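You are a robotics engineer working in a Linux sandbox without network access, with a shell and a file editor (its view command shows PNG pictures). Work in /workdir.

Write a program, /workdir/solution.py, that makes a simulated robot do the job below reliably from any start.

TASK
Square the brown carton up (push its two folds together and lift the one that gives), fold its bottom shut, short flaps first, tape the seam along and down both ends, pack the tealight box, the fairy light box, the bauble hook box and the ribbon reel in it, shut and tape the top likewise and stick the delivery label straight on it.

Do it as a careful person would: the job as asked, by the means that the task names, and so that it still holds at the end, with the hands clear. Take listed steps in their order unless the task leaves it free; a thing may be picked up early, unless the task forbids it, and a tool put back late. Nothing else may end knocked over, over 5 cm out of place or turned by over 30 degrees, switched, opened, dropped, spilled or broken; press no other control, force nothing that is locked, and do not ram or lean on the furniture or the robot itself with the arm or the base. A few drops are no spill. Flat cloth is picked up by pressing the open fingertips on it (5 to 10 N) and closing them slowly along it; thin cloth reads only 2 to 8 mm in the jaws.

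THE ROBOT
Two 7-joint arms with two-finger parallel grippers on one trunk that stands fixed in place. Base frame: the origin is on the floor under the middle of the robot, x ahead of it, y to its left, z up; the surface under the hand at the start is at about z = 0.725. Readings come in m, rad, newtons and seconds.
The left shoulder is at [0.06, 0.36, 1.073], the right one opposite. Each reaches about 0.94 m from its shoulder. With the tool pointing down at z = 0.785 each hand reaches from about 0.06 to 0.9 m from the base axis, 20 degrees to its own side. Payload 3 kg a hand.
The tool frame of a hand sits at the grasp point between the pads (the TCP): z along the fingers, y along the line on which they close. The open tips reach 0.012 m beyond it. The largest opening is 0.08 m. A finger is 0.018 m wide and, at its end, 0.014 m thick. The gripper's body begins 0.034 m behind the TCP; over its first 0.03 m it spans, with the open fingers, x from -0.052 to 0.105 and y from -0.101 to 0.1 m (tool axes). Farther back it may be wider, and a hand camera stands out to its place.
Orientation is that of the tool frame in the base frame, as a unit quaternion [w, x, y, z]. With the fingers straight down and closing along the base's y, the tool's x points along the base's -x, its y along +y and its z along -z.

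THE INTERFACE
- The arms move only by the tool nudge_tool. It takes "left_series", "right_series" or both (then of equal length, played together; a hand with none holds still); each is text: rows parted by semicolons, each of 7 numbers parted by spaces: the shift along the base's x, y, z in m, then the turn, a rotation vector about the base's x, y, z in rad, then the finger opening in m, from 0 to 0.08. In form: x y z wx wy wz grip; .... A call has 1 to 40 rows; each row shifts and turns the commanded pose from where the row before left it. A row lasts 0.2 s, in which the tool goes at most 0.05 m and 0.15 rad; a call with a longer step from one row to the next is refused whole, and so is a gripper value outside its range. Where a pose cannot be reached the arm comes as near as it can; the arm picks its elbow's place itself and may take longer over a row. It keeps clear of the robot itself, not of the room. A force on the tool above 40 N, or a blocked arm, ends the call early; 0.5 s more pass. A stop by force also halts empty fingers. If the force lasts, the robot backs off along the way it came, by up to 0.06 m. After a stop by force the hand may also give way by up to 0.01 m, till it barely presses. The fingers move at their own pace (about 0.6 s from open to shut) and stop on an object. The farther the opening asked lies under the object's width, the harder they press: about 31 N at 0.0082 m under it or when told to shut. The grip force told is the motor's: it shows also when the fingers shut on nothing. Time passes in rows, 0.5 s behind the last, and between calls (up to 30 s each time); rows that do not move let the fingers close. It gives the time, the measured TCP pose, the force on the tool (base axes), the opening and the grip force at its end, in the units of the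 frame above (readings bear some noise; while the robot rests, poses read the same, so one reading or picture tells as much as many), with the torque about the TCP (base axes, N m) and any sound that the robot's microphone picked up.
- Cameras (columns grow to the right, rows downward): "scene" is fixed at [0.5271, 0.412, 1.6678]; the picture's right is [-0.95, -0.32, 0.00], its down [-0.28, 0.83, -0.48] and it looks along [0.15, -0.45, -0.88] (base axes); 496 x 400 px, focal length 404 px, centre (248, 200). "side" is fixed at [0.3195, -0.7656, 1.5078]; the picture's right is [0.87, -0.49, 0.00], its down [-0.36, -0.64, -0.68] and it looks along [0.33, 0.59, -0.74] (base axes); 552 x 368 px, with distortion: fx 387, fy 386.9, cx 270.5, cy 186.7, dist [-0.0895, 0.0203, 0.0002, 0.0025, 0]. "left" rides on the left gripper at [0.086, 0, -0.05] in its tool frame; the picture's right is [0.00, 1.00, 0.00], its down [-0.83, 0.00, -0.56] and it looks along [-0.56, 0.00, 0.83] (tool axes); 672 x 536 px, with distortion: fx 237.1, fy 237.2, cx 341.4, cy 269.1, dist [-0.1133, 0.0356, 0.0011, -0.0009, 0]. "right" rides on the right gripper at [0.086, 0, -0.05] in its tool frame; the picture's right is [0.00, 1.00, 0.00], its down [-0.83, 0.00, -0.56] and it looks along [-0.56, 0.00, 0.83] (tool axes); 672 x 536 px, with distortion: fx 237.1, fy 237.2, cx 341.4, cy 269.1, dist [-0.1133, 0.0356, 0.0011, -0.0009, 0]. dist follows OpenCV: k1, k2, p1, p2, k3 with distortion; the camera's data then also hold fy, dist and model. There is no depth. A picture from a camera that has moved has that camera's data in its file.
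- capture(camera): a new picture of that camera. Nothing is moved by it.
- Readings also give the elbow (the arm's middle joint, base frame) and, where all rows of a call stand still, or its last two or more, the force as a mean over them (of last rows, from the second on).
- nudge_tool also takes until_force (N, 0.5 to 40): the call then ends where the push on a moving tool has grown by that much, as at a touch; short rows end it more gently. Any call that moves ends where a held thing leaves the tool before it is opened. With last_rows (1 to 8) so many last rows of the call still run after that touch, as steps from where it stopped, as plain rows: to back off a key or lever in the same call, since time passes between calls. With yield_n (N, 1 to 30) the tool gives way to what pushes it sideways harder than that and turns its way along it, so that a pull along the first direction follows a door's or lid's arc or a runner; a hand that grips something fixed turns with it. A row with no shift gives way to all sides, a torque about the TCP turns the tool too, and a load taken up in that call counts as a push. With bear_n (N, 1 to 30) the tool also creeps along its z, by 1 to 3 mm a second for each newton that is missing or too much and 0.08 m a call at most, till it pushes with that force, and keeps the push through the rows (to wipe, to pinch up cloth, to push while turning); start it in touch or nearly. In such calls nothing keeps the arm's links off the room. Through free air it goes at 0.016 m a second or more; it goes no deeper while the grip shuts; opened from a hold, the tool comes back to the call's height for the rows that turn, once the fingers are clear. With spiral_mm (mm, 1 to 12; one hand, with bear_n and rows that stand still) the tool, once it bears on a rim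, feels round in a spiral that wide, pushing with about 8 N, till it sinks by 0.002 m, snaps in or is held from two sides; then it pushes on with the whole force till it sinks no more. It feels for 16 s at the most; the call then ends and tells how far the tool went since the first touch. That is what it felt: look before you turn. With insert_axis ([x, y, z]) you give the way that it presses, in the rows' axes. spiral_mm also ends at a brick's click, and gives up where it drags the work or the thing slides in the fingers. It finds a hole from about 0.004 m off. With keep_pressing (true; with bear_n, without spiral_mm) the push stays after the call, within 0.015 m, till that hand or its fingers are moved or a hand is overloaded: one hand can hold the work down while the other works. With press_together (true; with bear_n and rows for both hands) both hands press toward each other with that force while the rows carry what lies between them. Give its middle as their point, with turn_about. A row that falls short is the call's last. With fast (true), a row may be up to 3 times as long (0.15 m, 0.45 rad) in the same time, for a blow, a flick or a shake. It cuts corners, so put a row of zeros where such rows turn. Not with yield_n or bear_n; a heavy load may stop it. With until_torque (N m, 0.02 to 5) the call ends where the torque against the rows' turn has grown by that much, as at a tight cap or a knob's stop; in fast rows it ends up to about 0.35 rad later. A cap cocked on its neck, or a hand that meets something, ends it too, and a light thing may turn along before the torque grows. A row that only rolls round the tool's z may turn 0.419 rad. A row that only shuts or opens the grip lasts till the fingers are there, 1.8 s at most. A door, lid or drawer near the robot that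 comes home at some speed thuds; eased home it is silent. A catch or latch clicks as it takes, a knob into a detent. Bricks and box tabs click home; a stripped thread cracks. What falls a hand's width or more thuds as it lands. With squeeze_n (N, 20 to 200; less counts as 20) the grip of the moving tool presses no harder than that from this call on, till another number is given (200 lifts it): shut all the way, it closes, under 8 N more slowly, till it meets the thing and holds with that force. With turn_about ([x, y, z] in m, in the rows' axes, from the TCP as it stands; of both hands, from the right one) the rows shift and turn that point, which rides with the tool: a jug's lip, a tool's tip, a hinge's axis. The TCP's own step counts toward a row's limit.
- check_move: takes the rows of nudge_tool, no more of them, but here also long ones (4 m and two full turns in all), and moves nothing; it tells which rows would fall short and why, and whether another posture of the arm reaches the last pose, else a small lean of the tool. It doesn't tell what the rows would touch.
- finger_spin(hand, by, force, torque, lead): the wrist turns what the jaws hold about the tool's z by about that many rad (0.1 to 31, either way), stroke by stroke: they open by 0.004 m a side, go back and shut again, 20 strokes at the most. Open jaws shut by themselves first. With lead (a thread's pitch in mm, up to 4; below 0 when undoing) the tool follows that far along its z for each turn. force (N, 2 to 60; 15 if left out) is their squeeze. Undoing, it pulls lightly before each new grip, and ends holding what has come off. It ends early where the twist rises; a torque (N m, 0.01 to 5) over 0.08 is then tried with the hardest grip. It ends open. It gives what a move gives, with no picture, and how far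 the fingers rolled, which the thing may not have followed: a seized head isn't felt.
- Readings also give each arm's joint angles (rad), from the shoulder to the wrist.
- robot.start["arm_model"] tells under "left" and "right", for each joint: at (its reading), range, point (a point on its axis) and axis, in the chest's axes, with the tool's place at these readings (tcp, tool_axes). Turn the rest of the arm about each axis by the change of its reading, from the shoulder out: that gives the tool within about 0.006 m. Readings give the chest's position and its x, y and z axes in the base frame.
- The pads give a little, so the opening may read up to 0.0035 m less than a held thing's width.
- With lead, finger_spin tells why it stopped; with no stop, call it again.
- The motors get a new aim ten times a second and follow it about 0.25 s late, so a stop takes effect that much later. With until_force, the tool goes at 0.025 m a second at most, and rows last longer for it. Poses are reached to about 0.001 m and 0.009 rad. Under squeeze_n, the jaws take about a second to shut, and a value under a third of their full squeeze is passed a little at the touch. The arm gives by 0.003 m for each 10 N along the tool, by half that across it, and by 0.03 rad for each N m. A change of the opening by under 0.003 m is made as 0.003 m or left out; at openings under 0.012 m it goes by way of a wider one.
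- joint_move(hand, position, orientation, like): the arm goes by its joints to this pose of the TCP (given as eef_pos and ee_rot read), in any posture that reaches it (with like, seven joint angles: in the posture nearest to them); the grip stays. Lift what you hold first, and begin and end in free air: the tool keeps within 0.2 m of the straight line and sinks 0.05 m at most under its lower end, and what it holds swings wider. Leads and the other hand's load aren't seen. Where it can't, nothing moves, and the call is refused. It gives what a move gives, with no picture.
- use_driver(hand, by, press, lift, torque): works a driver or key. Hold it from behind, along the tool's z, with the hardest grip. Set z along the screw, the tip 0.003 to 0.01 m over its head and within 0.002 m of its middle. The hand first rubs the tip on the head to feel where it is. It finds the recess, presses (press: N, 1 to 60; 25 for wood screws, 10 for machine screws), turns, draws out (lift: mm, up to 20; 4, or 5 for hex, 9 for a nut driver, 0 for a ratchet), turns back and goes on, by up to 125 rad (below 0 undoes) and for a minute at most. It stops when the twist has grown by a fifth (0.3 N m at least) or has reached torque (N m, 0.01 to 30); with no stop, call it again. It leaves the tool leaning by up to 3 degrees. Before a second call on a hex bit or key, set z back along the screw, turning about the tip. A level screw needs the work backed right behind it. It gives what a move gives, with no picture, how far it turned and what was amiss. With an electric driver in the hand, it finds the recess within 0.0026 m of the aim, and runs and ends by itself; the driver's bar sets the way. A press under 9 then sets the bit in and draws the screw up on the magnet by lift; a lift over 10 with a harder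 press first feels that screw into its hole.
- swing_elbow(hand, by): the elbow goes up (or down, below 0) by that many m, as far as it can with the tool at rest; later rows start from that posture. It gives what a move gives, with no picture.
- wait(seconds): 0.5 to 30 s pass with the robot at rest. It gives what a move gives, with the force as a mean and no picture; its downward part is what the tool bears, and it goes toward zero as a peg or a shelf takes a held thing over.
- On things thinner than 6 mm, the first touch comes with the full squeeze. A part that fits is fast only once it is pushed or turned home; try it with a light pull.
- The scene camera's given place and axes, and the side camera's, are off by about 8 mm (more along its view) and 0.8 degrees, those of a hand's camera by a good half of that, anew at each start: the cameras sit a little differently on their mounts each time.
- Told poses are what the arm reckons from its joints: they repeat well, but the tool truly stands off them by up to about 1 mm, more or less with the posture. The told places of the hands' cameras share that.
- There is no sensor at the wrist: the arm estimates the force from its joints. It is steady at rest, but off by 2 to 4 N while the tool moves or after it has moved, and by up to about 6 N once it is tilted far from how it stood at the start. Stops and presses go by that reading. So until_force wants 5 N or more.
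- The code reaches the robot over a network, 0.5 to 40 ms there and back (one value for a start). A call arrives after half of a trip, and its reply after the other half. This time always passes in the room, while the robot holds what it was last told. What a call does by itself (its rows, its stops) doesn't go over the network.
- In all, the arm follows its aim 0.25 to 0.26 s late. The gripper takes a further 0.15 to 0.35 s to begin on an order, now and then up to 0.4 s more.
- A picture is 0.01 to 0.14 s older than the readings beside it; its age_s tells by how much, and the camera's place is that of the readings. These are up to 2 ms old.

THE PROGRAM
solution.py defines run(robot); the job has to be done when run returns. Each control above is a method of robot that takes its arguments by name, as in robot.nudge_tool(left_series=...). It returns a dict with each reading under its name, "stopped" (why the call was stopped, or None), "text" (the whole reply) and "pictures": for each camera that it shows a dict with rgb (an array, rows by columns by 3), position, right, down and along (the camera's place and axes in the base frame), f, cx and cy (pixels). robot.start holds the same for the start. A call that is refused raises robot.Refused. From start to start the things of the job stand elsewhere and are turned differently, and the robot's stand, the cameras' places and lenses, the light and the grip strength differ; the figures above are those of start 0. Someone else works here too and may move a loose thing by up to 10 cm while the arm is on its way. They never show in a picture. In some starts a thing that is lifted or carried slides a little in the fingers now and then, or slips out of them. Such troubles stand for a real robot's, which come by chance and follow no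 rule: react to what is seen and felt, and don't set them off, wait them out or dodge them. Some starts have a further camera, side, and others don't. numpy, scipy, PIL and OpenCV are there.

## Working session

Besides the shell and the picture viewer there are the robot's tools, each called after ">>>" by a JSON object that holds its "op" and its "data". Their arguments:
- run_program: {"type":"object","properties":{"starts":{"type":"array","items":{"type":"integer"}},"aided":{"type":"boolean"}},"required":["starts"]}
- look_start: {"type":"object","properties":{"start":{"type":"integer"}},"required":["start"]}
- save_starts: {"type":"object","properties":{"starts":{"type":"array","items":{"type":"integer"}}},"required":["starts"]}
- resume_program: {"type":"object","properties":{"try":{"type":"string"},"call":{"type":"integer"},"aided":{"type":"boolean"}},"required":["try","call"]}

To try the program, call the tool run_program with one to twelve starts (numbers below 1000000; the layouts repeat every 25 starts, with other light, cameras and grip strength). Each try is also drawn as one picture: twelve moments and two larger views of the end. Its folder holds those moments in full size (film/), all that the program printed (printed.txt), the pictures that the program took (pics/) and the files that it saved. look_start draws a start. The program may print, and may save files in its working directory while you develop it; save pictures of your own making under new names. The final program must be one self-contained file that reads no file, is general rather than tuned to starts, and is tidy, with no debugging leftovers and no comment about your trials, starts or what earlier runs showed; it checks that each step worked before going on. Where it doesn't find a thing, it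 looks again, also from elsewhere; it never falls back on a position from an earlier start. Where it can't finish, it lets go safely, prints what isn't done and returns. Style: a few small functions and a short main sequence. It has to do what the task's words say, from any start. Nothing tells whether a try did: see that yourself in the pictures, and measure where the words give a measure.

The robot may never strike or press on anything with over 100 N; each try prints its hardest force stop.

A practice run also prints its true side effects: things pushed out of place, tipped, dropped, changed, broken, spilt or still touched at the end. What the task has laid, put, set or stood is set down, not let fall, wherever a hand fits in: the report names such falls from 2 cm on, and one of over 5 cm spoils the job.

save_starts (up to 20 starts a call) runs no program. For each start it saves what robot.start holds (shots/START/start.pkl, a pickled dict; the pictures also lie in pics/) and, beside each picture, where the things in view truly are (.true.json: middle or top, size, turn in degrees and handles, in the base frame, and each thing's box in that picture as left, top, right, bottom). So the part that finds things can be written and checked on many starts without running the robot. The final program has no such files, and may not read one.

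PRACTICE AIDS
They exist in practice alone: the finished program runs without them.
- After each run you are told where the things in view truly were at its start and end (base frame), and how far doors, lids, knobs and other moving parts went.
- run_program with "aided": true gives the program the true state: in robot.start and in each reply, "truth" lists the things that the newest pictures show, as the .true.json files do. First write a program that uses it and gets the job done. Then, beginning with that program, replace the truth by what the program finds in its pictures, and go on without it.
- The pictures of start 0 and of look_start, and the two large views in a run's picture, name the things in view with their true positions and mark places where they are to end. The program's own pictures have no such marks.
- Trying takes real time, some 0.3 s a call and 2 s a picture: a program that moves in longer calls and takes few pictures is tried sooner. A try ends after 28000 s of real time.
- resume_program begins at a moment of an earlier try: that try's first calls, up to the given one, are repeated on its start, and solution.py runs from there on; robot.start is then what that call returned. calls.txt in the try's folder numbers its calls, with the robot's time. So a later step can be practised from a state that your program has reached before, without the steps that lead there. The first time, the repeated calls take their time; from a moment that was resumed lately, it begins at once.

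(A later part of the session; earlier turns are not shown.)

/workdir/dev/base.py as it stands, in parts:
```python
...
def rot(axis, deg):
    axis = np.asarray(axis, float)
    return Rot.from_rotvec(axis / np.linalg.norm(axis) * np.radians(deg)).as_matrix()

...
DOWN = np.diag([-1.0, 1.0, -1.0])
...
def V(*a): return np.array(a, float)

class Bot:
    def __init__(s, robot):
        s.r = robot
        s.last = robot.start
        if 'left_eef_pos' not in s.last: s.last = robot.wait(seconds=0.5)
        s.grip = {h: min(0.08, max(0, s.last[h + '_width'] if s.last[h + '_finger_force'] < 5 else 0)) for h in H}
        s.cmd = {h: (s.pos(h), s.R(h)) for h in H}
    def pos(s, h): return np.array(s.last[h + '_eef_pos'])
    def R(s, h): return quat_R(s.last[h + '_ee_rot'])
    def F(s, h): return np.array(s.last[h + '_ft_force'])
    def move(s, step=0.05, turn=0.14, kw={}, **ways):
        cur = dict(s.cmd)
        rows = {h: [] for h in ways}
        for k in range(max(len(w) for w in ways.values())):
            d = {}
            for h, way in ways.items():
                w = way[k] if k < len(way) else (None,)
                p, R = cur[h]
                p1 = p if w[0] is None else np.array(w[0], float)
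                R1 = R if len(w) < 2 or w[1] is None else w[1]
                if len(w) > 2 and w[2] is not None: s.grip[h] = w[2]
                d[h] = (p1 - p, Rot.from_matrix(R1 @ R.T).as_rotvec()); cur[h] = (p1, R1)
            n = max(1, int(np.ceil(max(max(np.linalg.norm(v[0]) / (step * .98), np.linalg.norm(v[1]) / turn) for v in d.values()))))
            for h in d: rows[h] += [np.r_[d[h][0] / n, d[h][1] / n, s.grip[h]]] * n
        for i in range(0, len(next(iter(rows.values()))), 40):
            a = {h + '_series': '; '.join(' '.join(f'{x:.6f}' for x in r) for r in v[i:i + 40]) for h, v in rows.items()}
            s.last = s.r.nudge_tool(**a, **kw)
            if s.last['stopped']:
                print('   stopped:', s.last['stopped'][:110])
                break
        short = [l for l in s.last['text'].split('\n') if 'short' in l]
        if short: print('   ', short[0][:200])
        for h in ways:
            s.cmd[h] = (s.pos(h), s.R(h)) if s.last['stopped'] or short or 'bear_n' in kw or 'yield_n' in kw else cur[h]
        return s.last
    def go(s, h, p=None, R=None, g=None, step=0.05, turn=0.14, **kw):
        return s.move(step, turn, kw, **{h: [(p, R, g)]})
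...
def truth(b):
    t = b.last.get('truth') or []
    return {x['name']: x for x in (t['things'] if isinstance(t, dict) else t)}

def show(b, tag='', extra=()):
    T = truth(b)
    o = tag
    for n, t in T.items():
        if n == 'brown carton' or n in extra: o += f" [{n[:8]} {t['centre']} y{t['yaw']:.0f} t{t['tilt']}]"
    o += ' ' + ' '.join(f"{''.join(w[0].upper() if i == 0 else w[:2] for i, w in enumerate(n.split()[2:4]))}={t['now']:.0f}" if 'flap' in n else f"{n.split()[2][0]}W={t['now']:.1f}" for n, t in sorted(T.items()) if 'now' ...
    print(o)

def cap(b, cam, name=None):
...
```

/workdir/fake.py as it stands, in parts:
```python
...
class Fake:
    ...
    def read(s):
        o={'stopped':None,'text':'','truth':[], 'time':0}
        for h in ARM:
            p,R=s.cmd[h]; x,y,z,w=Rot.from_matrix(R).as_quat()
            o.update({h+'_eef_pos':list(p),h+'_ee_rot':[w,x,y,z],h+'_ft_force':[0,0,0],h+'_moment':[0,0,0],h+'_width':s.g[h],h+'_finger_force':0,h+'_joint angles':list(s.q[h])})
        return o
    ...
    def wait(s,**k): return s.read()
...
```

```bash
cd /workdir
cat > dev/e1.py <<'EOF'
def run(robot):
    b = Bot(robot)
    cap(b, 'side'); cap(b, 'scene')
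    cx, cy = 0.639, -0.149
    def A(): 
        T = truth(b); return [T['brown carton ' + n]['now'] for n in ('right bottom flap', 'left bottom flap', 'front bottom flap', 'back bottom flap', 'left wall') if 'brown carton ' + n in T or hasattr(T, '__missing__')], T.get('brown carton', {}).get('centre')
    def at(s, a, r=0.06):
        R = rot(Y, 0 if s > 0 else -25) @ (DOWN if s < 0 else rot(Z, 180) @ DOWN)
        a = np.radians(a); p = V(cx + s * 0.11, cy, 0.898) + r * V(-s * np.sin(a), 0, np.cos(a)) + 0.004 * V(s * np.cos(a), 0, np.sin(a))
        return (p - R @ V(-0.009, 0, 0.012), R, 0.0)
    b.move(0.01, left=[at(-1, a) for a in range(0, 41, 5)], right=[at(1, a) for a in range(0, 41, 5)]); print(A(), b.F('right').round(1))
    for k in range(2): b.wait(30); print(A(), b.F('right').round(1))
    b.move(0.01, left=[at(-1, a) for a in range(40, -11, -10)], right=[at(1, a) for a in range(40, -11, -10)]); print('after hold', A())
    b.move(left=[(b.cmd['left'][0] + 0.08 * Z,), (V(0.6, 0.05, 1.05), rot(X, -20) @ rot(Z, -90) @ DOWN)], right=[(b.cmd['right'][0] + 0.08 * Z,), (V(0.66, -0.33, 1.05), rot(X, 20) @ rot(Z, 90) @ DOWN)])
    def out(s, a, r=0.06):
        R = rot(X, -s * 20) @ rot(Z, -90 * s) @ DOWN
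        a = np.radians(a); p = V(cx, cy + s * 0.075, 0.9025) + r * V(0, s * np.sin(a), np.cos(a)) - 0.002 * V(0, s * np.cos(a), -np.sin(a))
        return (p - R @ V(0.009, 0, 0.012), R, 0.0)
    up = lambda w, d: (w[0] + d, w[1], w[2])
    b.move(left=[up(out(1, -10, 0.066), 0.05 * Z), out(1, -10, 0.066)], right=[up(out(-1, -10, 0.066), 0.05 * Z), out(-1, -10, 0.066)])
    for top in (30, 60, 90):
        b.move(0.01, left=[out(1, a, 0.066) for a in range(0, top + 1, 10)], right=[out(-1, a, 0.066) for a in range(0, top + 1, 10)]); a1 = A(); f = b.F('right').round(1), b.F('left').round(1)
        cap(b, 'side', f's{top}')
        b.move(0.01, left=[out(1, a, 0.066) for a in range(top, -1, -10)], right=[out(-1, a, 0.066) for a in range(top, -1, -10)]); print(top, a1, f, A())
    b.move(left=[(b.cmd['left'][0] + 0.08 * Z,), (V(0.6, 0.1, 1.08),)], right=[(b.cmd['right'][0] + 0.08 * Z,), (V(0.66, -0.36, 1.08),)])
    cap(b, 'side', 's3'); show(b)
EOF
cat dev/base.py dev/e1.py > solution.py; python3 fake.py "[((.52,-.15,.97),0),((.76,-.15,.97),170)]"
```

```text
dry run done 11 calls
```

>>> {"op": "resume_program", "data": {"try": "025_start18", "call": 22, "aided": true}}

```text
start 18: the program ran to its end; ended at 115 s after 19 calls; force stops 0; side effects: none; picture: runs/026_start18/film.png
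truly, at the start (base frame, m): brown carton middle [0.701, -0.12, 0.727], turned -90.0 degrees; tealight box middle [0.569, 0.19, 0.743], turned 88.0 degrees; brown carton inside top [0.656, -0.12, 0.803], turned -90.0 degrees; fairy light box middle [0.695, 0.219, 0.745], turned -19.0 degrees; bauble hook box middle [0.781, 0.293, 0.737], turned -85.0 degrees; ribbon reel middle [0.818, 0.058, 0.74], turned 21.0 degrees; delivery label middle [0.801, -0.645, 0.8], turned -90.0 degrees; brown carton back bottom flap middle [0.612, -0.27, 0.736], turned to 0.0 degrees (shut 90.0, open 0.0); brown carton front bottom flap middle [0.612, -0.12, 0.727], turned to 0.0 degrees (shut 90.0, open 0.0); brown carton left bottom flap middle [0.616, -0.085, 0.733], turned to 0.0 degrees (shut 90.0, open 0.0); brown carton back wall middle [0.701, -0.27, 0.736], turned to 178.0 degrees (shut 90.0, open 0.0); brown carton left wall middle [0.701, -0.085, 0.733], turned to 2.0 degrees (shut 90.0, open 0.0); brown carton back top flap middle [0.79, -0.27, 0.736], turned to 0.0 degrees (shut 90.0, open 0.0); brown carton front top flap middle [0.79, -0.12, 0.727], turned to 0.0 degrees (shut 90.0, open 0.0); brown carton left top flap middle [0.786, -0.085, 0.733], turned to 0.0 degrees (shut 90.0, open 0.0)
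truly, at the end (base frame, m): brown carton middle [0.655, -0.08, 0.823], turned -89.0 degrees; tealight box middle [0.569, 0.19, 0.743], turned 88.0 degrees; brown carton inside top [0.612, -0.148, 0.861], turned -89.0 degrees; fairy light box middle [0.695, 0.219, 0.745], turned -19.0 degrees; bauble hook box middle [0.781, 0.293, 0.737], turned -85.0 degrees; ribbon reel middle [0.818, 0.058, 0.74], turned 21.0 degrees; delivery label middle [0.801, -0.645, 0.8], turned -90.0 degrees; brown carton left bottom flap middle [0.57, -0.104, 0.921], turned to 0.0 degrees (shut 90.0, open 0.0); brown carton left wall middle [0.655, -0.102, 0.921], turned to 60.2 degrees (shut 90.0, open 0.0); brown carton back wall middle [0.658, -0.233, 0.825], turned to 119.9 degrees (shut 90.0, open 0.0); brown carton back top flap middle [0.747, -0.231, 0.825], turned to 0.0 degrees (shut 90.0, open 0.0); brown carton left top flap middle [0.74, -0.1, 0.921], turned to 0.0 degrees (shut 90.0, open 0.0); brown carton back bottom flap middle [0.569, -0.235, 0.825], turned to 0.0 degrees (shut 90.0, open 0.0); brown carton front top flap middle [0.744, -0.078, 0.823], turned to 0.1 degrees (shut 90.0, open 0.0); brown carton front bottom flap middle [0.566, -0.082, 0.823], turned to 0.0 degrees (shut 90.0, open 0.0); brown carton right bottom flap middle [0.573, -0.213, 0.727], turned to 0.1 degrees (shut 90.0, open 0.0)
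truly, parts that move: brown carton back bottom flap turns from 90 (shut) to 0 (open) degrees: 0 at the start, 0 to 0 on the way, 0 at the end; brown carton front bottom flap turns from 90 (shut) to 0 (open) degrees: 0 at the start, 0 to 0 on the way, 0 at the end; brown carton left bottom flap turns from 90 (shut) to 0 (open) degrees: 0 at the start, 0 to 0 on the way, 0 at the end; brown carton back wall turns from 90 (shut) to 0 (open) degrees: 178 at the start, 45 to 178 on the way, 119.9 at the end; brown carton left wall turns from 90 (shut) to 0 (open) degrees: 2 at the start, 2 to 135 on the way, 60.2 at the end; brown carton back top flap turns from 90 (shut) to 0 (open) degrees: 0 at the start, 0 to 0 on the way, 0 at the end; brown carton front top flap turns from 90 (shut) to 0 (open) degrees: 0 at the start, 0 to 0.1 on the way, 0.1 at the end; brown carton left top flap turns from 90 (shut) to 0 (open) degrees: 0 at the start, 0 to 0 on the way, 0 at the end
   stopped: stopped in row 16 (left hand): the arm was blocked (arm near the other arm); the commanded pose is now the mea
([0.0, 0.0, 0.0, 60.4], [0.655, -0.08, 0.823]) [0.  0.1 1.3]
([0.0, 0.0, 0.0, 60.4], [0.655, -0.08, 0.823]) [ 0.1 -0.4  0. ]
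([0.0, 0.0, 0.0, 60.4], [0.655, -0.08, 0.823]) [ 0.  -0.5 -0.1]
    left hand out of reach, approached as far as the arm can: row 1 (row 1: the arm would meet the other arm; short by 0.004 m and 0.052 rad)
after hold ([0.0, 0.0, 0.0, 60.2], [0.655, -0.08, 0.823])
    right hand out of reach, approached as far as the arm can: row 5 (row 5: joint 7 at its end (1 is at the shoulder); short by 0.003 m and 0.087 rad)
    right hand out of reach, approached as far as the arm can: row 1 (row 1: joint 7 at its end (1 is at the shoulder); short by 0.007 m and 0.14 rad)
    right hand out of reach, approached as far as the arm can: row 1 (row 1: joint 7 at its end (1 is at the shoulder); short by 0.005 m and 0.14 rad)
    right hand out of reach, approached as far as the arm can: row 1 (row 1: joint 7 at its end (1 is at the shoulder); short by 0.004 m and 0.14 rad)
30 ([0.0, 0.0, 0.0, 60.2], [0.655, -0.08, 0.823]) (array([-0.1,  0.2, -0.8]), array([-0.5,  1.7, -1.3])) ([0.0, 0.0, 0.0, 60.2], [0.655, -0.08, 0.823])
    right hand out of reach, approached as far as the arm can: row 1 (row 1: joint 7 at its end (1 is at the shoulder); short by 0.005 m and 0.14 rad)
    right hand out of reach, approached as far as the arm can: row 1 (row 1: joint 7 at its end (1 is at the shoulder); short by 0.005 m and 0.14 rad)
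60 ([0.0, 0.0, 0.0, 60.2], [0.655, -0.08, 0.823]) (array([ 0.6,  0.3, -0.3]), array([-0.9,  2. , -0.3])) ([0.0, 0.0, 0.0, 60.2], [0.655, -0.08, 0.823])
    right hand out of reach, approached as far as the arm can: row 1 (row 1: joint 7 at its end (1 is at the shoulder); short by 0.005 m and 0.14 rad)
    right hand out of reach, approached as far as the arm can: row 1 (row 1: joint 7 at its end (1 is at the shoulder); short by 0.006 m and 0.14 rad)
90 ([0.0, 0.0, 0.0, 60.2], [0.655, -0.08, 0.823]) (array([1.4, 0.7, 0.6]), array([-0.1, -0.8, -0.5])) ([0.0, 0.0, 0.0, 60.2], [0.655, -0.08, 0.823])
    right hand out of reach, approached as far as the arm can: row 1 (row 1: joint 7 at its end (1 is at the shoulder); short by 0.033 m and 0.0 rad)
 [brown ca [0.655, -0.08, 0.823] y-89 t60] Bbo=0 Bto=0 bW=119.9 Fbo=0 Fto=0 Lbo=0 Lto=0 lW=60.2 rW=60.2
```

```bash
cd /workdir && tail -n 2 runs/022_start18/calls.txt runs/025_start18/calls.txt && python3 - <<'EOF'
s=open('dev/base.py').read()
s=s.replace("        if short: print('   ', short[0][:200])\n","        if short: print('   ', short[0][:200])\n        if (short or s.last['stopped']) and not s.lax and 'until_force' not in kw: raise SystemExit('abort')\n")
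s=s.replace("class Bot:\n","class Bot:\n    lax = False\n")
s=s.replace("raise SystemExit('abort')","raise RuntimeError('abort')")
open('dev/base.py','w').write(s)
EOF
cat dev/base.py dev/e1.py > solution.py
```

```text
==> runs/022_start18/calls.txt <==
32 60.4 s nudge_tool
33 60.5 s capture

==> runs/025_start18/calls.txt <==
50 104.8 s wait
51 104.9 s capture
```

>>> {"op": "resume_program", "data": {"try": "025_start18", "call": 51, "aided": true}}

```text
start 18: the program ran to its end; ended at 197 s after 19 calls; force stops 0; side effects: none; picture: runs/027_start18/film.png
truly, at the start (base frame, m): brown carton middle [0.701, -0.12, 0.727], turned -90.0 degrees; tealight box middle [0.569, 0.19, 0.743], turned 88.0 degrees; brown carton inside top [0.656, -0.12, 0.803], turned -90.0 degrees; fairy light box middle [0.695, 0.219, 0.745], turned -19.0 degrees; bauble hook box middle [0.781, 0.293, 0.737], turned -85.0 degrees; ribbon reel middle [0.818, 0.058, 0.74], turned 21.0 degrees; delivery label middle [0.801, -0.645, 0.8], turned -90.0 degrees; brown carton back bottom flap middle [0.612, -0.27, 0.736], turned to 0.0 degrees (shut 90.0, open 0.0); brown carton front bottom flap middle [0.612, -0.12, 0.727], turned to 0.0 degrees (shut 90.0, open 0.0); brown carton left bottom flap middle [0.616, -0.085, 0.733], turned to 0.0 degrees (shut 90.0, open 0.0); brown carton back wall middle [0.701, -0.27, 0.736], turned to 178.0 degrees (shut 90.0, open 0.0); brown carton left wall middle [0.701, -0.085, 0.733], turned to 2.0 degrees (shut 90.0, open 0.0); brown carton back top flap middle [0.79, -0.27, 0.736], turned to 0.0 degrees (shut 90.0, open 0.0); brown carton front top flap middle [0.79, -0.12, 0.727], turned to 0.0 degrees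 (shut 90.0, open 0.0); brown carton left top flap middle [0.786, -0.085, 0.733], turned to 0.0 degrees (shut 90.0, open 0.0)
truly, at the end (base frame, m): brown carton middle [0.646, -0.072, 0.851], turned -179.0 degrees; tealight box middle [0.569, 0.19, 0.743], turned 88.0 degrees; brown carton inside top [0.647, -0.149, 0.896], turned -179.0 degrees; fairy light box middle [0.695, 0.219, 0.745], turned -19.0 degrees; bauble hook box middle [0.781, 0.293, 0.737], turned -85.0 degrees; ribbon reel middle [0.818, 0.058, 0.74], turned 21.0 degrees; delivery label middle [0.801, -0.645, 0.8], turned -90.0 degrees; brown carton back bottom flap middle [0.639, -0.253, 0.929], turned to -44.4 degrees (shut 90.0, open 0.0); brown carton front bottom flap middle [0.646, -0.046, 0.93], turned to -44.2 degrees (shut 90.0, open 0.0); brown carton back wall middle [0.639, -0.226, 0.851], turned to 93.9 degrees (shut 90.0, open 0.0); brown carton left bottom flap middle [0.738, -0.146, 0.933], turned to 25.6 degrees (shut 90.0, open 0.0); brown carton right bottom flap middle [0.544, -0.151, 0.934], turned to 20.2 degrees (shut 90.0, open 0.0); brown carton left wall middle [0.754, -0.147, 0.851], turned to 86.1 degrees (shut 90.0, open 0.0); brown carton right wall middle [0.531, -0.151, 0.851], turned to 86.1 degrees (shut 90.0, open 0.0); brown carton back top flap middle [0.639, -0.225, 0.763], turned to 0.6 degrees (shut 90.0, open 0.0); red tape gun middle [0.725, -0.483, 0.754], turned 5.0 degrees
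truly, parts that move: brown carton back bottom flap turns from 90 (shut) to 0 (open) degrees: 0 at the start, -88.9 to 0.5 on the way, -44.4 at the end; brown carton front bottom flap turns from 90 (shut) to 0 (open) degrees: 0 at the start, -88.2 to 0 on the way, -44.2 at the end; brown carton left bottom flap turns from 90 (shut) to 0 (open) degrees: 0 at the start, 0 to 55.2 on the way, 25.6 at the end; brown carton back wall turns from 90 (shut) to 0 (open) degrees: 178 at the start, 90.7 to 178 on the way, 93.9 at the end; brown carton left wall turns from 90 (shut) to 0 (open) degrees: 2 at the start, 2 to 89.3 on the way, 86.1 at the end; brown carton back top flap turns from 90 (shut) to 0 (open) degrees: 0 at the start, 0 to 1.1 on the way, 0.6 at the end; brown carton front top flap turns from 90 (shut) to 0 (open) degrees: 0 at the start, 0 to 1.6 on the way, 0.8 at the end; brown carton left top flap turns from 90 (shut) to 0 (open) degrees: 0 at the start, 0 to 0 on the way, 0 at the end
([36.7, 41.1, 0.0, 0.5, 87.1], [0.646, -0.072, 0.851]) [ 3.6 -1.3  2.7]
([36.7, 41.4, 0.0, 0.5, 87.1], [0.646, -0.072, 0.851]) [ 3.5 -1.3  2.6]
([36.7, 41.4, 0.0, 0.5, 87.1], [0.646, -0.072, 0.851]) [ 3.3 -1.3  2.7]
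after hold ([20.2, 25.6, 0.0, 0.5, 86.9], [0.646, -0.072, 0.851])
30 ([20.2, 25.6, -25.6, -27.0, 87.1], [0.645, -0.072, 0.851]) (array([1.4, 5.9, 2.7]), array([-0.2, -5.2,  0.9])) ([20.2, 25.6, -9.4, -10.2, 86.8], [0.646, -0.072, 0.851])
60 ([20.2, 25.6, -57.3, -57.8, 86.6], [0.646, -0.072, 0.851]) (array([-0.3,  2.4,  3.8]), array([-1.2, -2.5,  3.8])) ([20.2, 25.6, -26.9, -27.1, 86.6], [0.646, -0.072, 0.851])
90 ([20.2, 25.6, -88.2, -88.9, 86.6], [0.646, -0.072, 0.851]) (array([0.2, 1.1, 5. ]), array([ 2.7, -2.3,  5. ])) ([20.2, 25.6, -44.2, -44.4, 86.1], [0.646, -0.072, 0.851])
 [brown ca [0.646, -0.072, 0.851] y-179 t90] Bbo=-44 Bto=1 bW=93.9 Fbo=-44 Lbo=26 lW=86.1 Rbo=20 rW=86.1
```

```bash
cd /workdir && tail -n 1 runs/027_start18/calls.txt
cat > dev/e1.py <<'EOF'
def run(robot):
    b = Bot(robot)
    cap(b, 'side'); cap(b, 'scene')
    cx, cy, rim = 0.6425, -0.149, 0.9025
    def A(tag): 
        T = truth(b); print(tag, [T['brown carton ' + n]['now'] if 'brown carton ' + n in T else None for n in ('right bottom flap', 'left bottom flap', 'front bottom flap', 'back bottom flap', 'left wall')], T.get('brown carton', {}).get('centre'), b.F('left').round(), b.F('right').round())
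    up = lambda w, d: (w[0] + d, w[1], w[2])
    def short(s, a):
        r = np.interp(a, [20, 115], [0.06, 0.04])
        R = rot(Y, 0 if s > 0 else -25) @ (DOWN if s < 0 else rot(Z, 180) @ DOWN)
        t = np.radians(a); p = V(cx + s * 0.11, cy, rim - 0.0045) + r * V(-s * np.sin(t), 0, np.cos(t)) + 0.004 * V(s * np.cos(t), 0, np.sin(t))
        e = -0.009 if a <= 90 - (25 if s < 0 else 0) else 0.009
        return (p - R @ V(-0.009, 0, 0.012), R, 0.0)
    b.move(left=[(V(0.48, 0.0, 1.08), short(-1, 0)[1]), up(short(-1, 0), 0.08 * Z), short(-1, 0)], right=[(V(0.72, -0.33, 1.08), short(1, 0)[1]), up(short(1, 0), 0.08 * Z), short(1, 0)])
    for a0, a1 in ((0, 60), (60, 90), (90, 105)):
        b.move(0.01, left=[short(-1, a) for a in range(a0, a1 + 1, 5)], right=[short(1, a) for a in range(a0, a1 + 1, 5)]); A(a1)
    cap(b, 'side', 's0')
    b.move(0.01, left=[short(-1, a) for a in range(105, 29, -15)], right=[short(1, a) for a in range(105, 29, -15)]); A('rest')
    RH = rot(X, -8) @ rot(Z, 90) @ DOWN
    RA = rot(X, -45) @ rot(Z, 90) @ DOWN
    b.move(left=[(b.cmd['left'][0] + 0.08 * Z,), (V(cx, cy + 0.22, 1.05), RA, 0.05)], right=[(b.cmd['right'][0] + 0.08 * Z,), (V(cx + 0.05, cy - 0.08, 1.05), RH, 0.08)])
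    hold = V(cx, cy - 0.035, rim + 0.012 - 0.002)
    b.move(right=[(hold + 0.1 * Z,), (hold + 0.06 * Z,)]); b.go('right', hold, step=0.01); A('hold'); cap(b, 'side', 's1')
    def long(s, a, R, r=0.055):
        t = np.radians(a); p = V(cx, cy + s * 0.075, rim) + r * V(0, -s * np.sin(t), np.cos(t)) + 0.004 * V(0, s * np.cos(t), np.sin(t))
        e = V(np.interp(a, [30, 60], [0.009, -0.009]), 0, 0.012)
        return (p - R @ e, R, 0.05)
    RA0 = rot(X, -70) @ rot(Z, 90) @ DOWN
    b.move(left=[(long(1, -60, RA0)[0] + V(0, 0.04, 0.05), RA0), (long(1, -60, RA0)[0] + V(0, 0.03, -0.01), RA0), long(1, -50, RA0)])
    for a0, a1 in ((-50, 0), (0, 40), (40, 85)):
        b.move(0.01, left=[long(1, a, rot(X, -np.interp(a, [0, 85], [70, 45])) @ rot(Z, 90) @ DOWN) for a in range(a0, a1 + 1, 5)]); A(a1)
    cap(b, 'side', 's2')
    RB0 = rot(X, 70) @ rot(Z, -90) @ DOWN
    b.move(right=[(hold + 0.12 * Z,), (V(cx, cy - 0.22, 1.05), DOWN), (long(-1, -60, RB0)[0] + V(0, -0.04, 0.05), RB0, 0.05), (long(-1, -60, RB0)[0] + V(0, -0.03, -0.01), RB0), long(-1, -50, RB0)]); A('round')
    for a0, a1 in ((-50, 0), (0, 40), (40, 85)):
        b.move(0.01, right=[long(-1, a, rot(X, np.interp(a, [0, 85], [70, 60])) @ rot(Z, -90) @ DOWN, 0.045) for a in range(a0, a1 + 1, 5)]); A(a1)
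    cap(b, 'side', 's3')
    b.move(0.01, left=[(b.cmd['left'][0] + V(0, 0.03, 0.06),), (b.cmd['left'][0] + V(0, 0.15, 0.12),)], right=[(b.cmd['right'][0] + V(0, -0.03, 0.06),), (b.cmd['right'][0] + V(0, -0.15, 0.12),)])
    cap(b, 'side', 's4'); A('end')
EOF
cat dev/base.py dev/e1.py > solution.py; python3 fake.py "[((.6,.1,1.08),-90),((.66,-.36,1.08),90)]"
```

```text
70 197.3 s capture
dry run done 17 calls
```

```bash
cd /workdir && python3 - <<'EOF'
s=open('dev/e1.py').read()
i=s.index("    RH = rot(X, -8)")
s=s[:i]+'''    RH = rot(Z, 90) @ DOWN
    RS = {s: rot(X, -s * 45) @ rot(Z, -s * 90) @ DOWN for s in (1, -1)}
    b.move(left=[(b.cmd['left'][0] + 0.08 * Z,), (V(cx, cy + 0.22, 1.05), RS[1], 0.05)], right=[(b.cmd['right'][0] + 0.08 * Z,), (V(cx + 0.05, cy - 0.08, 1.05), RH, 0.08)])
    hold = V(cx, cy - 0.035, rim + 0.012 - 0.001)
    b.move(right=[(hold + 0.1 * Z,), (hold + 0.06 * Z,)]); b.go('right', hold, step=0.01); A('hold'); cap(b, 'side', 's1')
    def long(s, a, r=0.05):
        t = np.radians(a); p = V(cx, cy + s * 0.075, rim) + r * V(0, -s * np.sin(t), np.cos(t)) + 0.004 * V(0, s * np.cos(t), np.sin(t))
        return (p - RS[s] @ V(np.interp(a, [35, 55], [-0.009, 0.009]), 0, 0.012), RS[s], 0.05)
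    b.move(left=[up(long(1, -50), V(0, 0.05, 0.06)), up(long(1, -50), V(0, 0.02, 0.0)), long(1, -45)])
    for a0, a1 in ((-45, 0), (0, 30), (30, 55)):
        b.move(0.01, left=[long(1, a) for a in range(a0, a1 + 1, 5)]); A(a1)
    cap(b, 'side', 's2')
    b.move(right=[(hold + 0.09 * Z,), (V(cx, cy - 0.2, 1.03), RS[-1], 0.05)]); A('off')
    b.move(0.01, left=[long(1, a) for a in range(55, 91, 5)]); A(90)
    b.move(right=[up(long(-1, -50), V(0, -0.05, 0.06)), up(long(-1, -50), V(0, -0.02, 0.0)), long(-1, -45)])
    for a0, a1 in ((-45, 0), (0, 40), (40, 90)):
        b.move(0.01, right=[long(-1, a) for a in range(a0, a1 + 1, 5)]); A(a1)
    cap(b, 'side', 's3')
    b.move(0.01, left=[long(1, a) for a in range(90, 29, -10)] + [up(long(1, 30), V(0, 0.1, 0.1))], right=[long(-1, a) for a in range(90, 29, -10)] + [up(long(-1, 30), V(0, -0.1, 0.1))])
    cap(b, 'side', 's4'); A('end')
'''
open('dev/e1.py','w').write(s)
EOF
cat dev/base.py dev/e1.py > solution.py; python3 fake.py "[((.6,.1,1.08),-90),((.66,-.36,1.08),90)]"
```

```text
dry run done 19 calls
```

>>> {"op": "resume_program", "data": {"try": "027_start18", "call": 70, "aided": true}}

```text
start 18: the program ran to its end; ended at 244 s after 26 calls; force stops 0; side effects: none; picture: runs/028_start18/film.png
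truly, at the start (base frame, m): brown carton middle [0.701, -0.12, 0.727], turned -90.0 degrees; tealight box middle [0.569, 0.19, 0.743], turned 88.0 degrees; brown carton inside top [0.656, -0.12, 0.803], turned -90.0 degrees; fairy light box middle [0.695, 0.219, 0.745], turned -19.0 degrees; bauble hook box middle [0.781, 0.293, 0.737], turned -85.0 degrees; ribbon reel middle [0.818, 0.058, 0.74], turned 21.0 degrees; delivery label middle [0.801, -0.645, 0.8], turned -90.0 degrees; brown carton back bottom flap middle [0.612, -0.27, 0.736], turned to 0.0 degrees (shut 90.0, open 0.0); brown carton front bottom flap middle [0.612, -0.12, 0.727], turned to 0.0 degrees (shut 90.0, open 0.0); brown carton left bottom flap middle [0.616, -0.085, 0.733], turned to 0.0 degrees (shut 90.0, open 0.0); brown carton back wall middle [0.701, -0.27, 0.736], turned to 178.0 degrees (shut 90.0, open 0.0); brown carton left wall middle [0.701, -0.085, 0.733], turned to 2.0 degrees (shut 90.0, open 0.0); brown carton back top flap middle [0.79, -0.27, 0.736], turned to 0.0 degrees (shut 90.0, open 0.0); brown carton front top flap middle [0.79, -0.12, 0.727], turned to 0.0 degrees (shut 90.0, open 0.0); brown carton left top flap middle [0.786, -0.085, 0.733], turned to 0.0 degrees (shut 90.0, open 0.0)
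truly, at the end (base frame, m): brown carton middle [0.647, -0.135, 0.851], turned 180.0 degrees; tealight box middle [0.569, 0.19, 0.743], turned 88.0 degrees; fairy light box middle [0.695, 0.219, 0.745], turned -19.0 degrees; bauble hook box middle [0.781, 0.293, 0.737], turned -85.0 degrees; ribbon reel middle [0.818, 0.058, 0.74], turned 21.0 degrees; delivery label middle [0.801, -0.645, 0.8], turned -90.0 degrees; brown carton back bottom flap middle [0.644, -0.296, 0.94], turned to -10.9 degrees (shut 90.0, open 0.0); brown carton right bottom flap middle [0.567, -0.212, 0.916], turned to 61.6 degrees (shut 90.0, open 0.0); brown carton left bottom flap middle [0.727, -0.211, 0.922], turned to 51.8 degrees (shut 90.0, open 0.0); brown carton front bottom flap middle [0.647, -0.137, 0.94], turned to 3.0 degrees (shut 90.0, open 0.0); brown carton back wall middle [0.644, -0.288, 0.851], turned to 91.0 degrees (shut 90.0, open 0.0); brown carton right wall middle [0.534, -0.211, 0.851], turned to 89.0 degrees (shut 90.0, open 0.0); brown carton back top flap middle [0.644, -0.289, 0.763], turned to -1.4 degrees (shut 90.0, open 0.0); brown carton right top flap middle [0.534, -0.211, 0.767], turned to 0.1 degrees (shut 90.0, open 0.0); brown carton front top flap middle [0.647, -0.135, 0.763], turned to 1.1 degrees (shut 90.0, open 0.0); red tape gun middle [0.725, -0.483, 0.754], turned 5.0 degrees
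truly, parts that move: brown carton back bottom flap turns from 90 (shut) to 0 (open) degrees: 0 at the start, -88.9 to 4.8 on the way, -10.9 at the end; brown carton front bottom flap turns from 90 (shut) to 0 (open) degrees: 0 at the start, -88.2 to 33.7 on the way, 3 at the end; brown carton left bottom flap turns from 90 (shut) to 0 (open) degrees: 0 at the start, 0 to 103.2 on the way, 51.8 at the end; brown carton back wall turns from 90 (shut) to 0 (open) degrees: 178 at the start, 89.7 to 178 on the way, 91 at the end; brown carton left wall turns from 90 (shut) to 0 (open) degrees: 2 at the start, 2 to 90.3 on the way, 89 at the end; brown carton back top flap turns from 90 (shut) to 0 (open) degrees: 0 at the start, -3.4 to 6.8 on the way, -1.4 at the end; brown carton front top flap turns from 90 (shut) to 0 (open) degrees: 0 at the start, -1.1 to 6 on the way, 1.1 at the end; brown carton left top flap turns from 90 (shut) to 0 (open) degrees: 0 at the start, 0 to 0 on the way, 0 at the end
60 [55.8, 58.0, -44.2, -44.4, 85.0] [0.651, -0.071, 0.851] [2. 0. 4.] [0. 1. 5.]
90 [82.7, 82.7, -44.2, -44.4, 85.3] [0.651, -0.072, 0.851] [ 5.  3. 15.] [-4. -2.  9.]
105 [120.4, 103.2, -44.1, -44.4, 87.6] [0.647, -0.071, 0.851] [3. 1. 4.] [-6. -0.  7.]
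rest [61.7, 51.7, -44.1, -44.3, 86.8] [0.645, -0.072, 0.851] [-0. -0. -1.] [ 1. -0. -0.]
hold [84.3, 84.3, -44.1, -44.3, 86.4] [0.657, -0.074, 0.851] [ 0. -0. -1.] [ 1. -0.  8.]
0 [85.6, 85.4, -5.0, -44.3, 87.3] [0.655, -0.075, 0.852] [1. 2. 1.] [-1. -2.  7.]
30 [86.9, 87.0, 25.2, -44.3, 88.2] [0.653, -0.075, 0.851] [2. 1. 3.] [-0. -2.  4.]
55 [87.2, 87.3, 33.7, -44.3, 89.1] [0.655, -0.091, 0.853] [ 0. 11. -2.] [ 0. -8.  5.]
off [61.7, 53.1, 3.9, -44.2, 89.6] [0.654, -0.124, 0.852] [ 3.  1. -2.] [-0. -0. -0.]
90 [61.5, 53.1, 3.4, -44.0, 89.2] [0.654, -0.137, 0.851] [ 2.  0. -2.] [ 1. -1.  0.]
0 [61.7, 51.7, 3.2, -43.7, 89.2] [0.643, -0.137, 0.851] [ 1.  1. -1.] [-1. -1.  1.]
40 [61.6, 51.8, 4.7, -6.7, 90.3] [0.644, -0.135, 0.851] [1. 4. 1.] [ 0. -1.  5.]
90 [61.6, 51.8, 3.7, 4.8, 89.5] [0.648, -0.127, 0.851] [ 2. 16.  2.] [ -1. -18.  27.]
end [61.6, 51.8, 3.0, -10.9, 89.0] [0.647, -0.135, 0.851] [ 2. -2.  1.] [ 1. -0.  1.]
```

```bash
cd /workdir && cat > dev/e1.py <<'EOF'
def run(robot):
    b = Bot(robot)
    cap(b, 'side'); cap(b, 'scene')
    cx, cy, rim = 0.6425, -0.149, 0.9025
    def A(tag): 
        T = truth(b); print(tag, [T['brown carton ' + n]['now'] if 'brown carton ' + n in T else None for n in ('right bottom flap', 'left bottom flap', 'front bottom flap', 'back bottom flap', 'left wall')], T.get('brown carton', {}).get('centre'), b.F('left').round(), b.F('right').round())
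    up = lambda w, d: (w[0] + d, w[1], w[2])
    def on(out, a, r, R, g, inner=False):
        """fingertips on the flap whose wall faces `out`, flap at angle a"""
        long_ = abs(out[1]) > 0.5
        t = np.radians(a); hinge = V(cx, cy, rim if long_ else rim - 0.0045) + out * (0.075 if long_ else 0.11)
        d = Z * np.cos(t) - out * np.sin(t); n = (out * np.cos(t) + Z * np.sin(t)) * (-1 if inner else 1)
        sup = 0.009 * abs(n @ R[:, 0]) + (0.012 + g / 2) * abs(n @ R[:, 1])
        return (hinge + r * d + n * (sup + (0 if inner else 0.0035)) - 0.012 * R[:, 2], R, g)
    RO_ = {s: rot(X, -s * 10) @ rot(Z, -s * 90) @ DOWN for s in (1, -1)}
    out = lambda s, a: on(s * Y, a, 0.062, RO_[s], 0.04, True)
    b.move(left=[up(out(1, -35), 0.08 * Z), out(1, -35)], right=[up(out(-1, -35), 0.08 * Z), out(-1, -35)])
    b.move(0.012, left=[out(1, a) for a in range(-40, -116, -5)], right=[out(-1, a) for a in range(-40, -116, -5)]); A('splay')
    b.move(0.02, left=[out(1, a) for a in range(-100, -39, 15)] + [up(out(1, -40), 0.09 * Z)], right=[out(-1, a) for a in range(-100, -39, 15)] + [up(out(-1, -40), 0.09 * Z)]); A('rest')
    short = lambda s, a: on(s * X, a, np.interp(a, [20, 115], [0.058, 0.045]), rot(Y, 0 if s > 0 else -25) @ (DOWN if s < 0 else rot(Z, 180) @ DOWN), 0.0)
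    b.move(left=[(V(0.48, 0.0, 1.08), short(-1, 0)[1]), up(short(-1, 0), 0.08 * Z), short(-1, 0)], right=[(V(0.72, -0.33, 1.08), short(1, 0)[1]), up(short(1, 0), 0.08 * Z), short(1, 0)])
    for a0, a1 in ((0, 90), (90, 115)):
        b.move(0.01, left=[short(-1, a) for a in range(a0, a1 + 1, 5)], right=[short(1, a) for a in range(a0, a1 + 1, 5)]); A(a1)
    cap(b, 'side', 's0')
    b.move(0.015, left=[short(-1, a) for a in range(105, 29, -15)], right=[short(1, a) for a in range(105, 29, -15)]); A('rest')
    RH = rot(Z, 90) @ DOWN
    RS = {s: rot(X, -s * 50) @ rot(Z, -s * 90) @ DOWN for s in (1, -1)}
    b.move(left=[(b.cmd['left'][0] + 0.08 * Z,), (V(cx, cy + 0.22, 1.05), RS[1], 0.05)], right=[(b.cmd['right'][0] + 0.08 * Z,), (V(cx + 0.05, cy - 0.08, 1.05), RH, 0.08)])
    hold = V(cx, cy - 0.045, rim + 0.012 - 0.012)
    b.move(right=[(hold + 0.1 * Z,), (hold + 0.06 * Z,)]); b.go('right', hold, step=0.01); A('hold'); cap(b, 'side', 's1')
    long = lambda s, a: on(s * Y, a, np.interp(a, [-60, -20, 30, 90], [0.06, 0.06, 0.058, 0.05]), RS[s], 0.05)
    b.move(left=[up(long(1, -65), V(0, 0.05, 0.06)), up(long(1, -65), V(0, 0.04, -0.005)), long(1, -65)])
    for a0, a1 in ((-60, 0), (0, 30), (30, 55)):
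        b.move(0.01, left=[long(1, a) for a in range(a0, a1 + 1, 5)]); A(a1)
    cap(b, 'side', 's2')
    b.move(right=[(hold + 0.1 * Z,), (V(cx, cy - 0.2, 1.03), RS[-1], 0.05)]); A('off')
    b.move(0.01, left=[long(1, a) for a in range(55, 96, 5)]); A(95)
    b.move(right=[up(long(-1, -65), V(0, -0.05, 0.06)), up(long(-1, -65), V(0, -0.04, -0.005)), long(-1, -65)])
    for a0, a1 in ((-60, 0), (0, 40), (40, 90)):
        b.move(0.01, right=[long(-1, a) for a in range(a0, a1 + 1, 5)]); A(a1)
    cap(b, 'side', 's3')
    b.move(0.01, left=[long(1, a) for a in range(90, 9, -10)] + [up(long(1, 10), V(0, 0.1, 0.1))], right=[long(-1, a) for a in range(90, 9, -10)] + [up(long(-1, 10), V(0, -0.1, 0.1))])
    cap(b, 'side', 's4'); A('end')
EOF
cat dev/base.py dev/e1.py > solution.py; python3 fake.py "[((.6,.1,1.08),-90),((.66,-.36,1.08),90)]"
```

```text
dry run done 21 calls
```

>>> {"op": "resume_program", "data": {"try": "027_start18", "call": 70, "aided": true}}

```text
start 18: the program ran to its end; ended at 255 s after 28 calls; force stops 0; side effects: none; picture: runs/029_start18/film.png
truly, at the start (base frame, m): brown carton middle [0.701, -0.12, 0.727], turned -90.0 degrees; tealight box middle [0.569, 0.19, 0.743], turned 88.0 degrees; brown carton inside top [0.656, -0.12, 0.803], turned -90.0 degrees; fairy light box middle [0.695, 0.219, 0.745], turned -19.0 degrees; bauble hook box middle [0.781, 0.293, 0.737], turned -85.0 degrees; ribbon reel middle [0.818, 0.058, 0.74], turned 21.0 degrees; delivery label middle [0.801, -0.645, 0.8], turned -90.0 degrees; brown carton back bottom flap middle [0.612, -0.27, 0.736], turned to 0.0 degrees (shut 90.0, open 0.0); brown carton front bottom flap middle [0.612, -0.12, 0.727], turned to 0.0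 degrees (shut 90.0, open 0.0); brown carton left bottom flap middle [0.616, -0.085, 0.733], turned to 0.0 degrees (shut 90.0, open 0.0); brown carton back wall middle [0.701, -0.27, 0.736], turned to 178.0 degrees (shut 90.0, open 0.0); brown carton left wall middle [0.701, -0.085, 0.733], turned to 2.0 degrees (shut 90.0, open 0.0); brown carton back top flap middle [0.79, -0.27, 0.736], turned to 0.0 degrees (shut 90.0, open 0.0); brown carton front top flap middle [0.79, -0.12, 0.727], turned to 0.0 degrees (shut 90.0, open 0.0); brown carton left top flap middle [0.786, -0.085, 0.733], turned to 0.0 degrees (shut 90.0, open 0.0)
truly, at the end (base frame, m): brown carton middle [0.646, -0.014, 0.851], turned 180.0 degrees; tealight box middle [0.569, 0.19, 0.743], turned 88.0 degrees; fairy light box middle [0.695, 0.219, 0.745], turned -19.0 degrees; bauble hook box middle [0.781, 0.293, 0.737], turned -85.0 degrees; ribbon reel middle [0.818, 0.058, 0.74], turned 21.0 degrees; delivery label middle [0.801, -0.645, 0.8], turned -90.0 degrees; brown carton front bottom flap middle [0.646, -0.036, 0.933], turned to 36.1 degrees (shut 90.0, open 0.0); brown carton back bottom flap middle [0.641, -0.164, 0.94], turned to 4.7 degrees (shut 90.0, open 0.0); brown carton right bottom flap middle [0.57, -0.092, 0.903], turned to 82.7 degrees (shut 90.0, open 0.0); brown carton left bottom flap middle [0.717, -0.089, 0.899], turned to 88.1 degrees (shut 90.0, open 0.0); brown carton back wall middle [0.641, -0.167, 0.851], turned to 92.1 degrees (shut 90.0, open 0.0); brown carton right wall middle [0.532, -0.09, 0.851], turned to 87.9 degrees (shut 90.0, open 0.0); brown carton left wall middle [0.755, -0.091, 0.851], turned to 87.9 degrees (shut 90.0, open 0.0); brown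 carton front top flap middle [0.646, -0.015, 0.763], turned to 2.7 degrees (shut 90.0, open 0.0); brown carton right top flap middle [0.532, -0.09, 0.767], turned to 0.1 degrees (shut 90.0, open 0.0); brown carton left top flap middle [0.755, -0.091, 0.767], turned to 0.0 degrees (shut 90.0, open 0.0)
truly, parts that move: brown carton back bottom flap turns from 90 (shut) to 0 (open) degrees: 0 at the start, -115.4 to 39.8 on the way, 4.7 at the end; brown carton front bottom flap turns from 90 (shut) to 0 (open) degrees: 0 at the start, -115.2 to 90.3 on the way, 36.1 at the end; brown carton left bottom flap turns from 90 (shut) to 0 (open) degrees: 0 at the start, 0 to 109.1 on the way, 88.1 at the end; brown carton back wall turns from 90 (shut) to 0 (open) degrees: 178 at the start, 92.1 to 178 on the way, 92.1 at the end; brown carton left wall turns from 90 (shut) to 0 (open) degrees: 2 at the start, 2 to 87.9 on the way, 87.9 at the end; brown carton back top flap turns from 90 (shut) to 0 (open) degrees: 0 at the start, -1 to 1 on the way, -1 at the end; brown carton front top flap turns from 90 (shut) to 0 (open) degrees: 0 at the start, 0 to 10.7 on the way, 2.7 at the end; brown carton left top flap turns from 90 (shut) to 0 (open) degrees: 0 at the start, 0 to 0 on the way, 0 at the end
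splay [20.2, 25.6, -115.2, -115.4, 86.0] [0.647, -0.072, 0.851] [-0.  2.  6.] [ 1. -1.  6.]
rest [20.2, 25.6, -57.7, -57.9, 85.8] [0.647, -0.072, 0.851] [ 2.  0. -1.] [ 1. -1. -1.]
90 [85.2, 85.3, -57.6, -57.9, 87.0] [0.648, -0.069, 0.851] [2. 1. 5.] [-3. -2.  9.]
115 [110.2, 109.1, -57.6, -57.9, 87.4] [0.648, -0.07, 0.851] [5. 1. 3.] [-4. -1.  4.]
rest [55.5, 54.9, -57.6, -57.8, 87.2] [0.647, -0.07, 0.851] [ 0.  1. -1.] [ 0. -1. -0.]
hold [98.5, 98.5, -57.5, -57.7, 87.5] [0.645, -0.071, 0.851] [ 1. -1.  0.] [-0. -2.  6.]
0 [98.9, 98.9, -0.7, -57.7, 87.4] [0.646, -0.071, 0.852] [ 2.  1. -1.] [ 0. -2.  5.]
30 [98.9, 98.9, 29.8, -57.7, 87.4] [0.646, -0.071, 0.851] [2. 1. 3.] [ 1. -2.  5.]
55 [98.9, 98.8, 53.2, -57.7, 87.5] [0.645, -0.071, 0.851] [ 3. -0.  5.] [ 0. -2.  5.]
off [85.3, 88.8, 52.7, -57.7, 87.4] [0.645, -0.072, 0.851] [2. 0. 4.] [-0.  0.  0.]
95 [89.7, 89.7, 90.0, -57.7, 87.4] [0.645, -0.071, 0.851] [ 1. -1.  6.] [-1.  1.  0.]
0 [90.0, 90.0, 90.3, -20.1, 87.4] [0.645, -0.055, 0.85] [1. 0. 9.] [ 0. -3. -0.]
40 [90.7, 91.1, 90.3, 7.2, 87.5] [0.645, -0.043, 0.848] [-1.  0.  6.] [-0. -3.  1.]
90 [89.0, 89.5, 83.1, 39.8, 87.6] [0.648, -0.029, 0.851] [-1.  0.  3.] [-2. -3. 13.]
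end [82.7, 88.1, 36.1, 4.7, 87.9] [0.646, -0.014, 0.851] [-0. -1. -1.] [ 0.  1. -1.]
```

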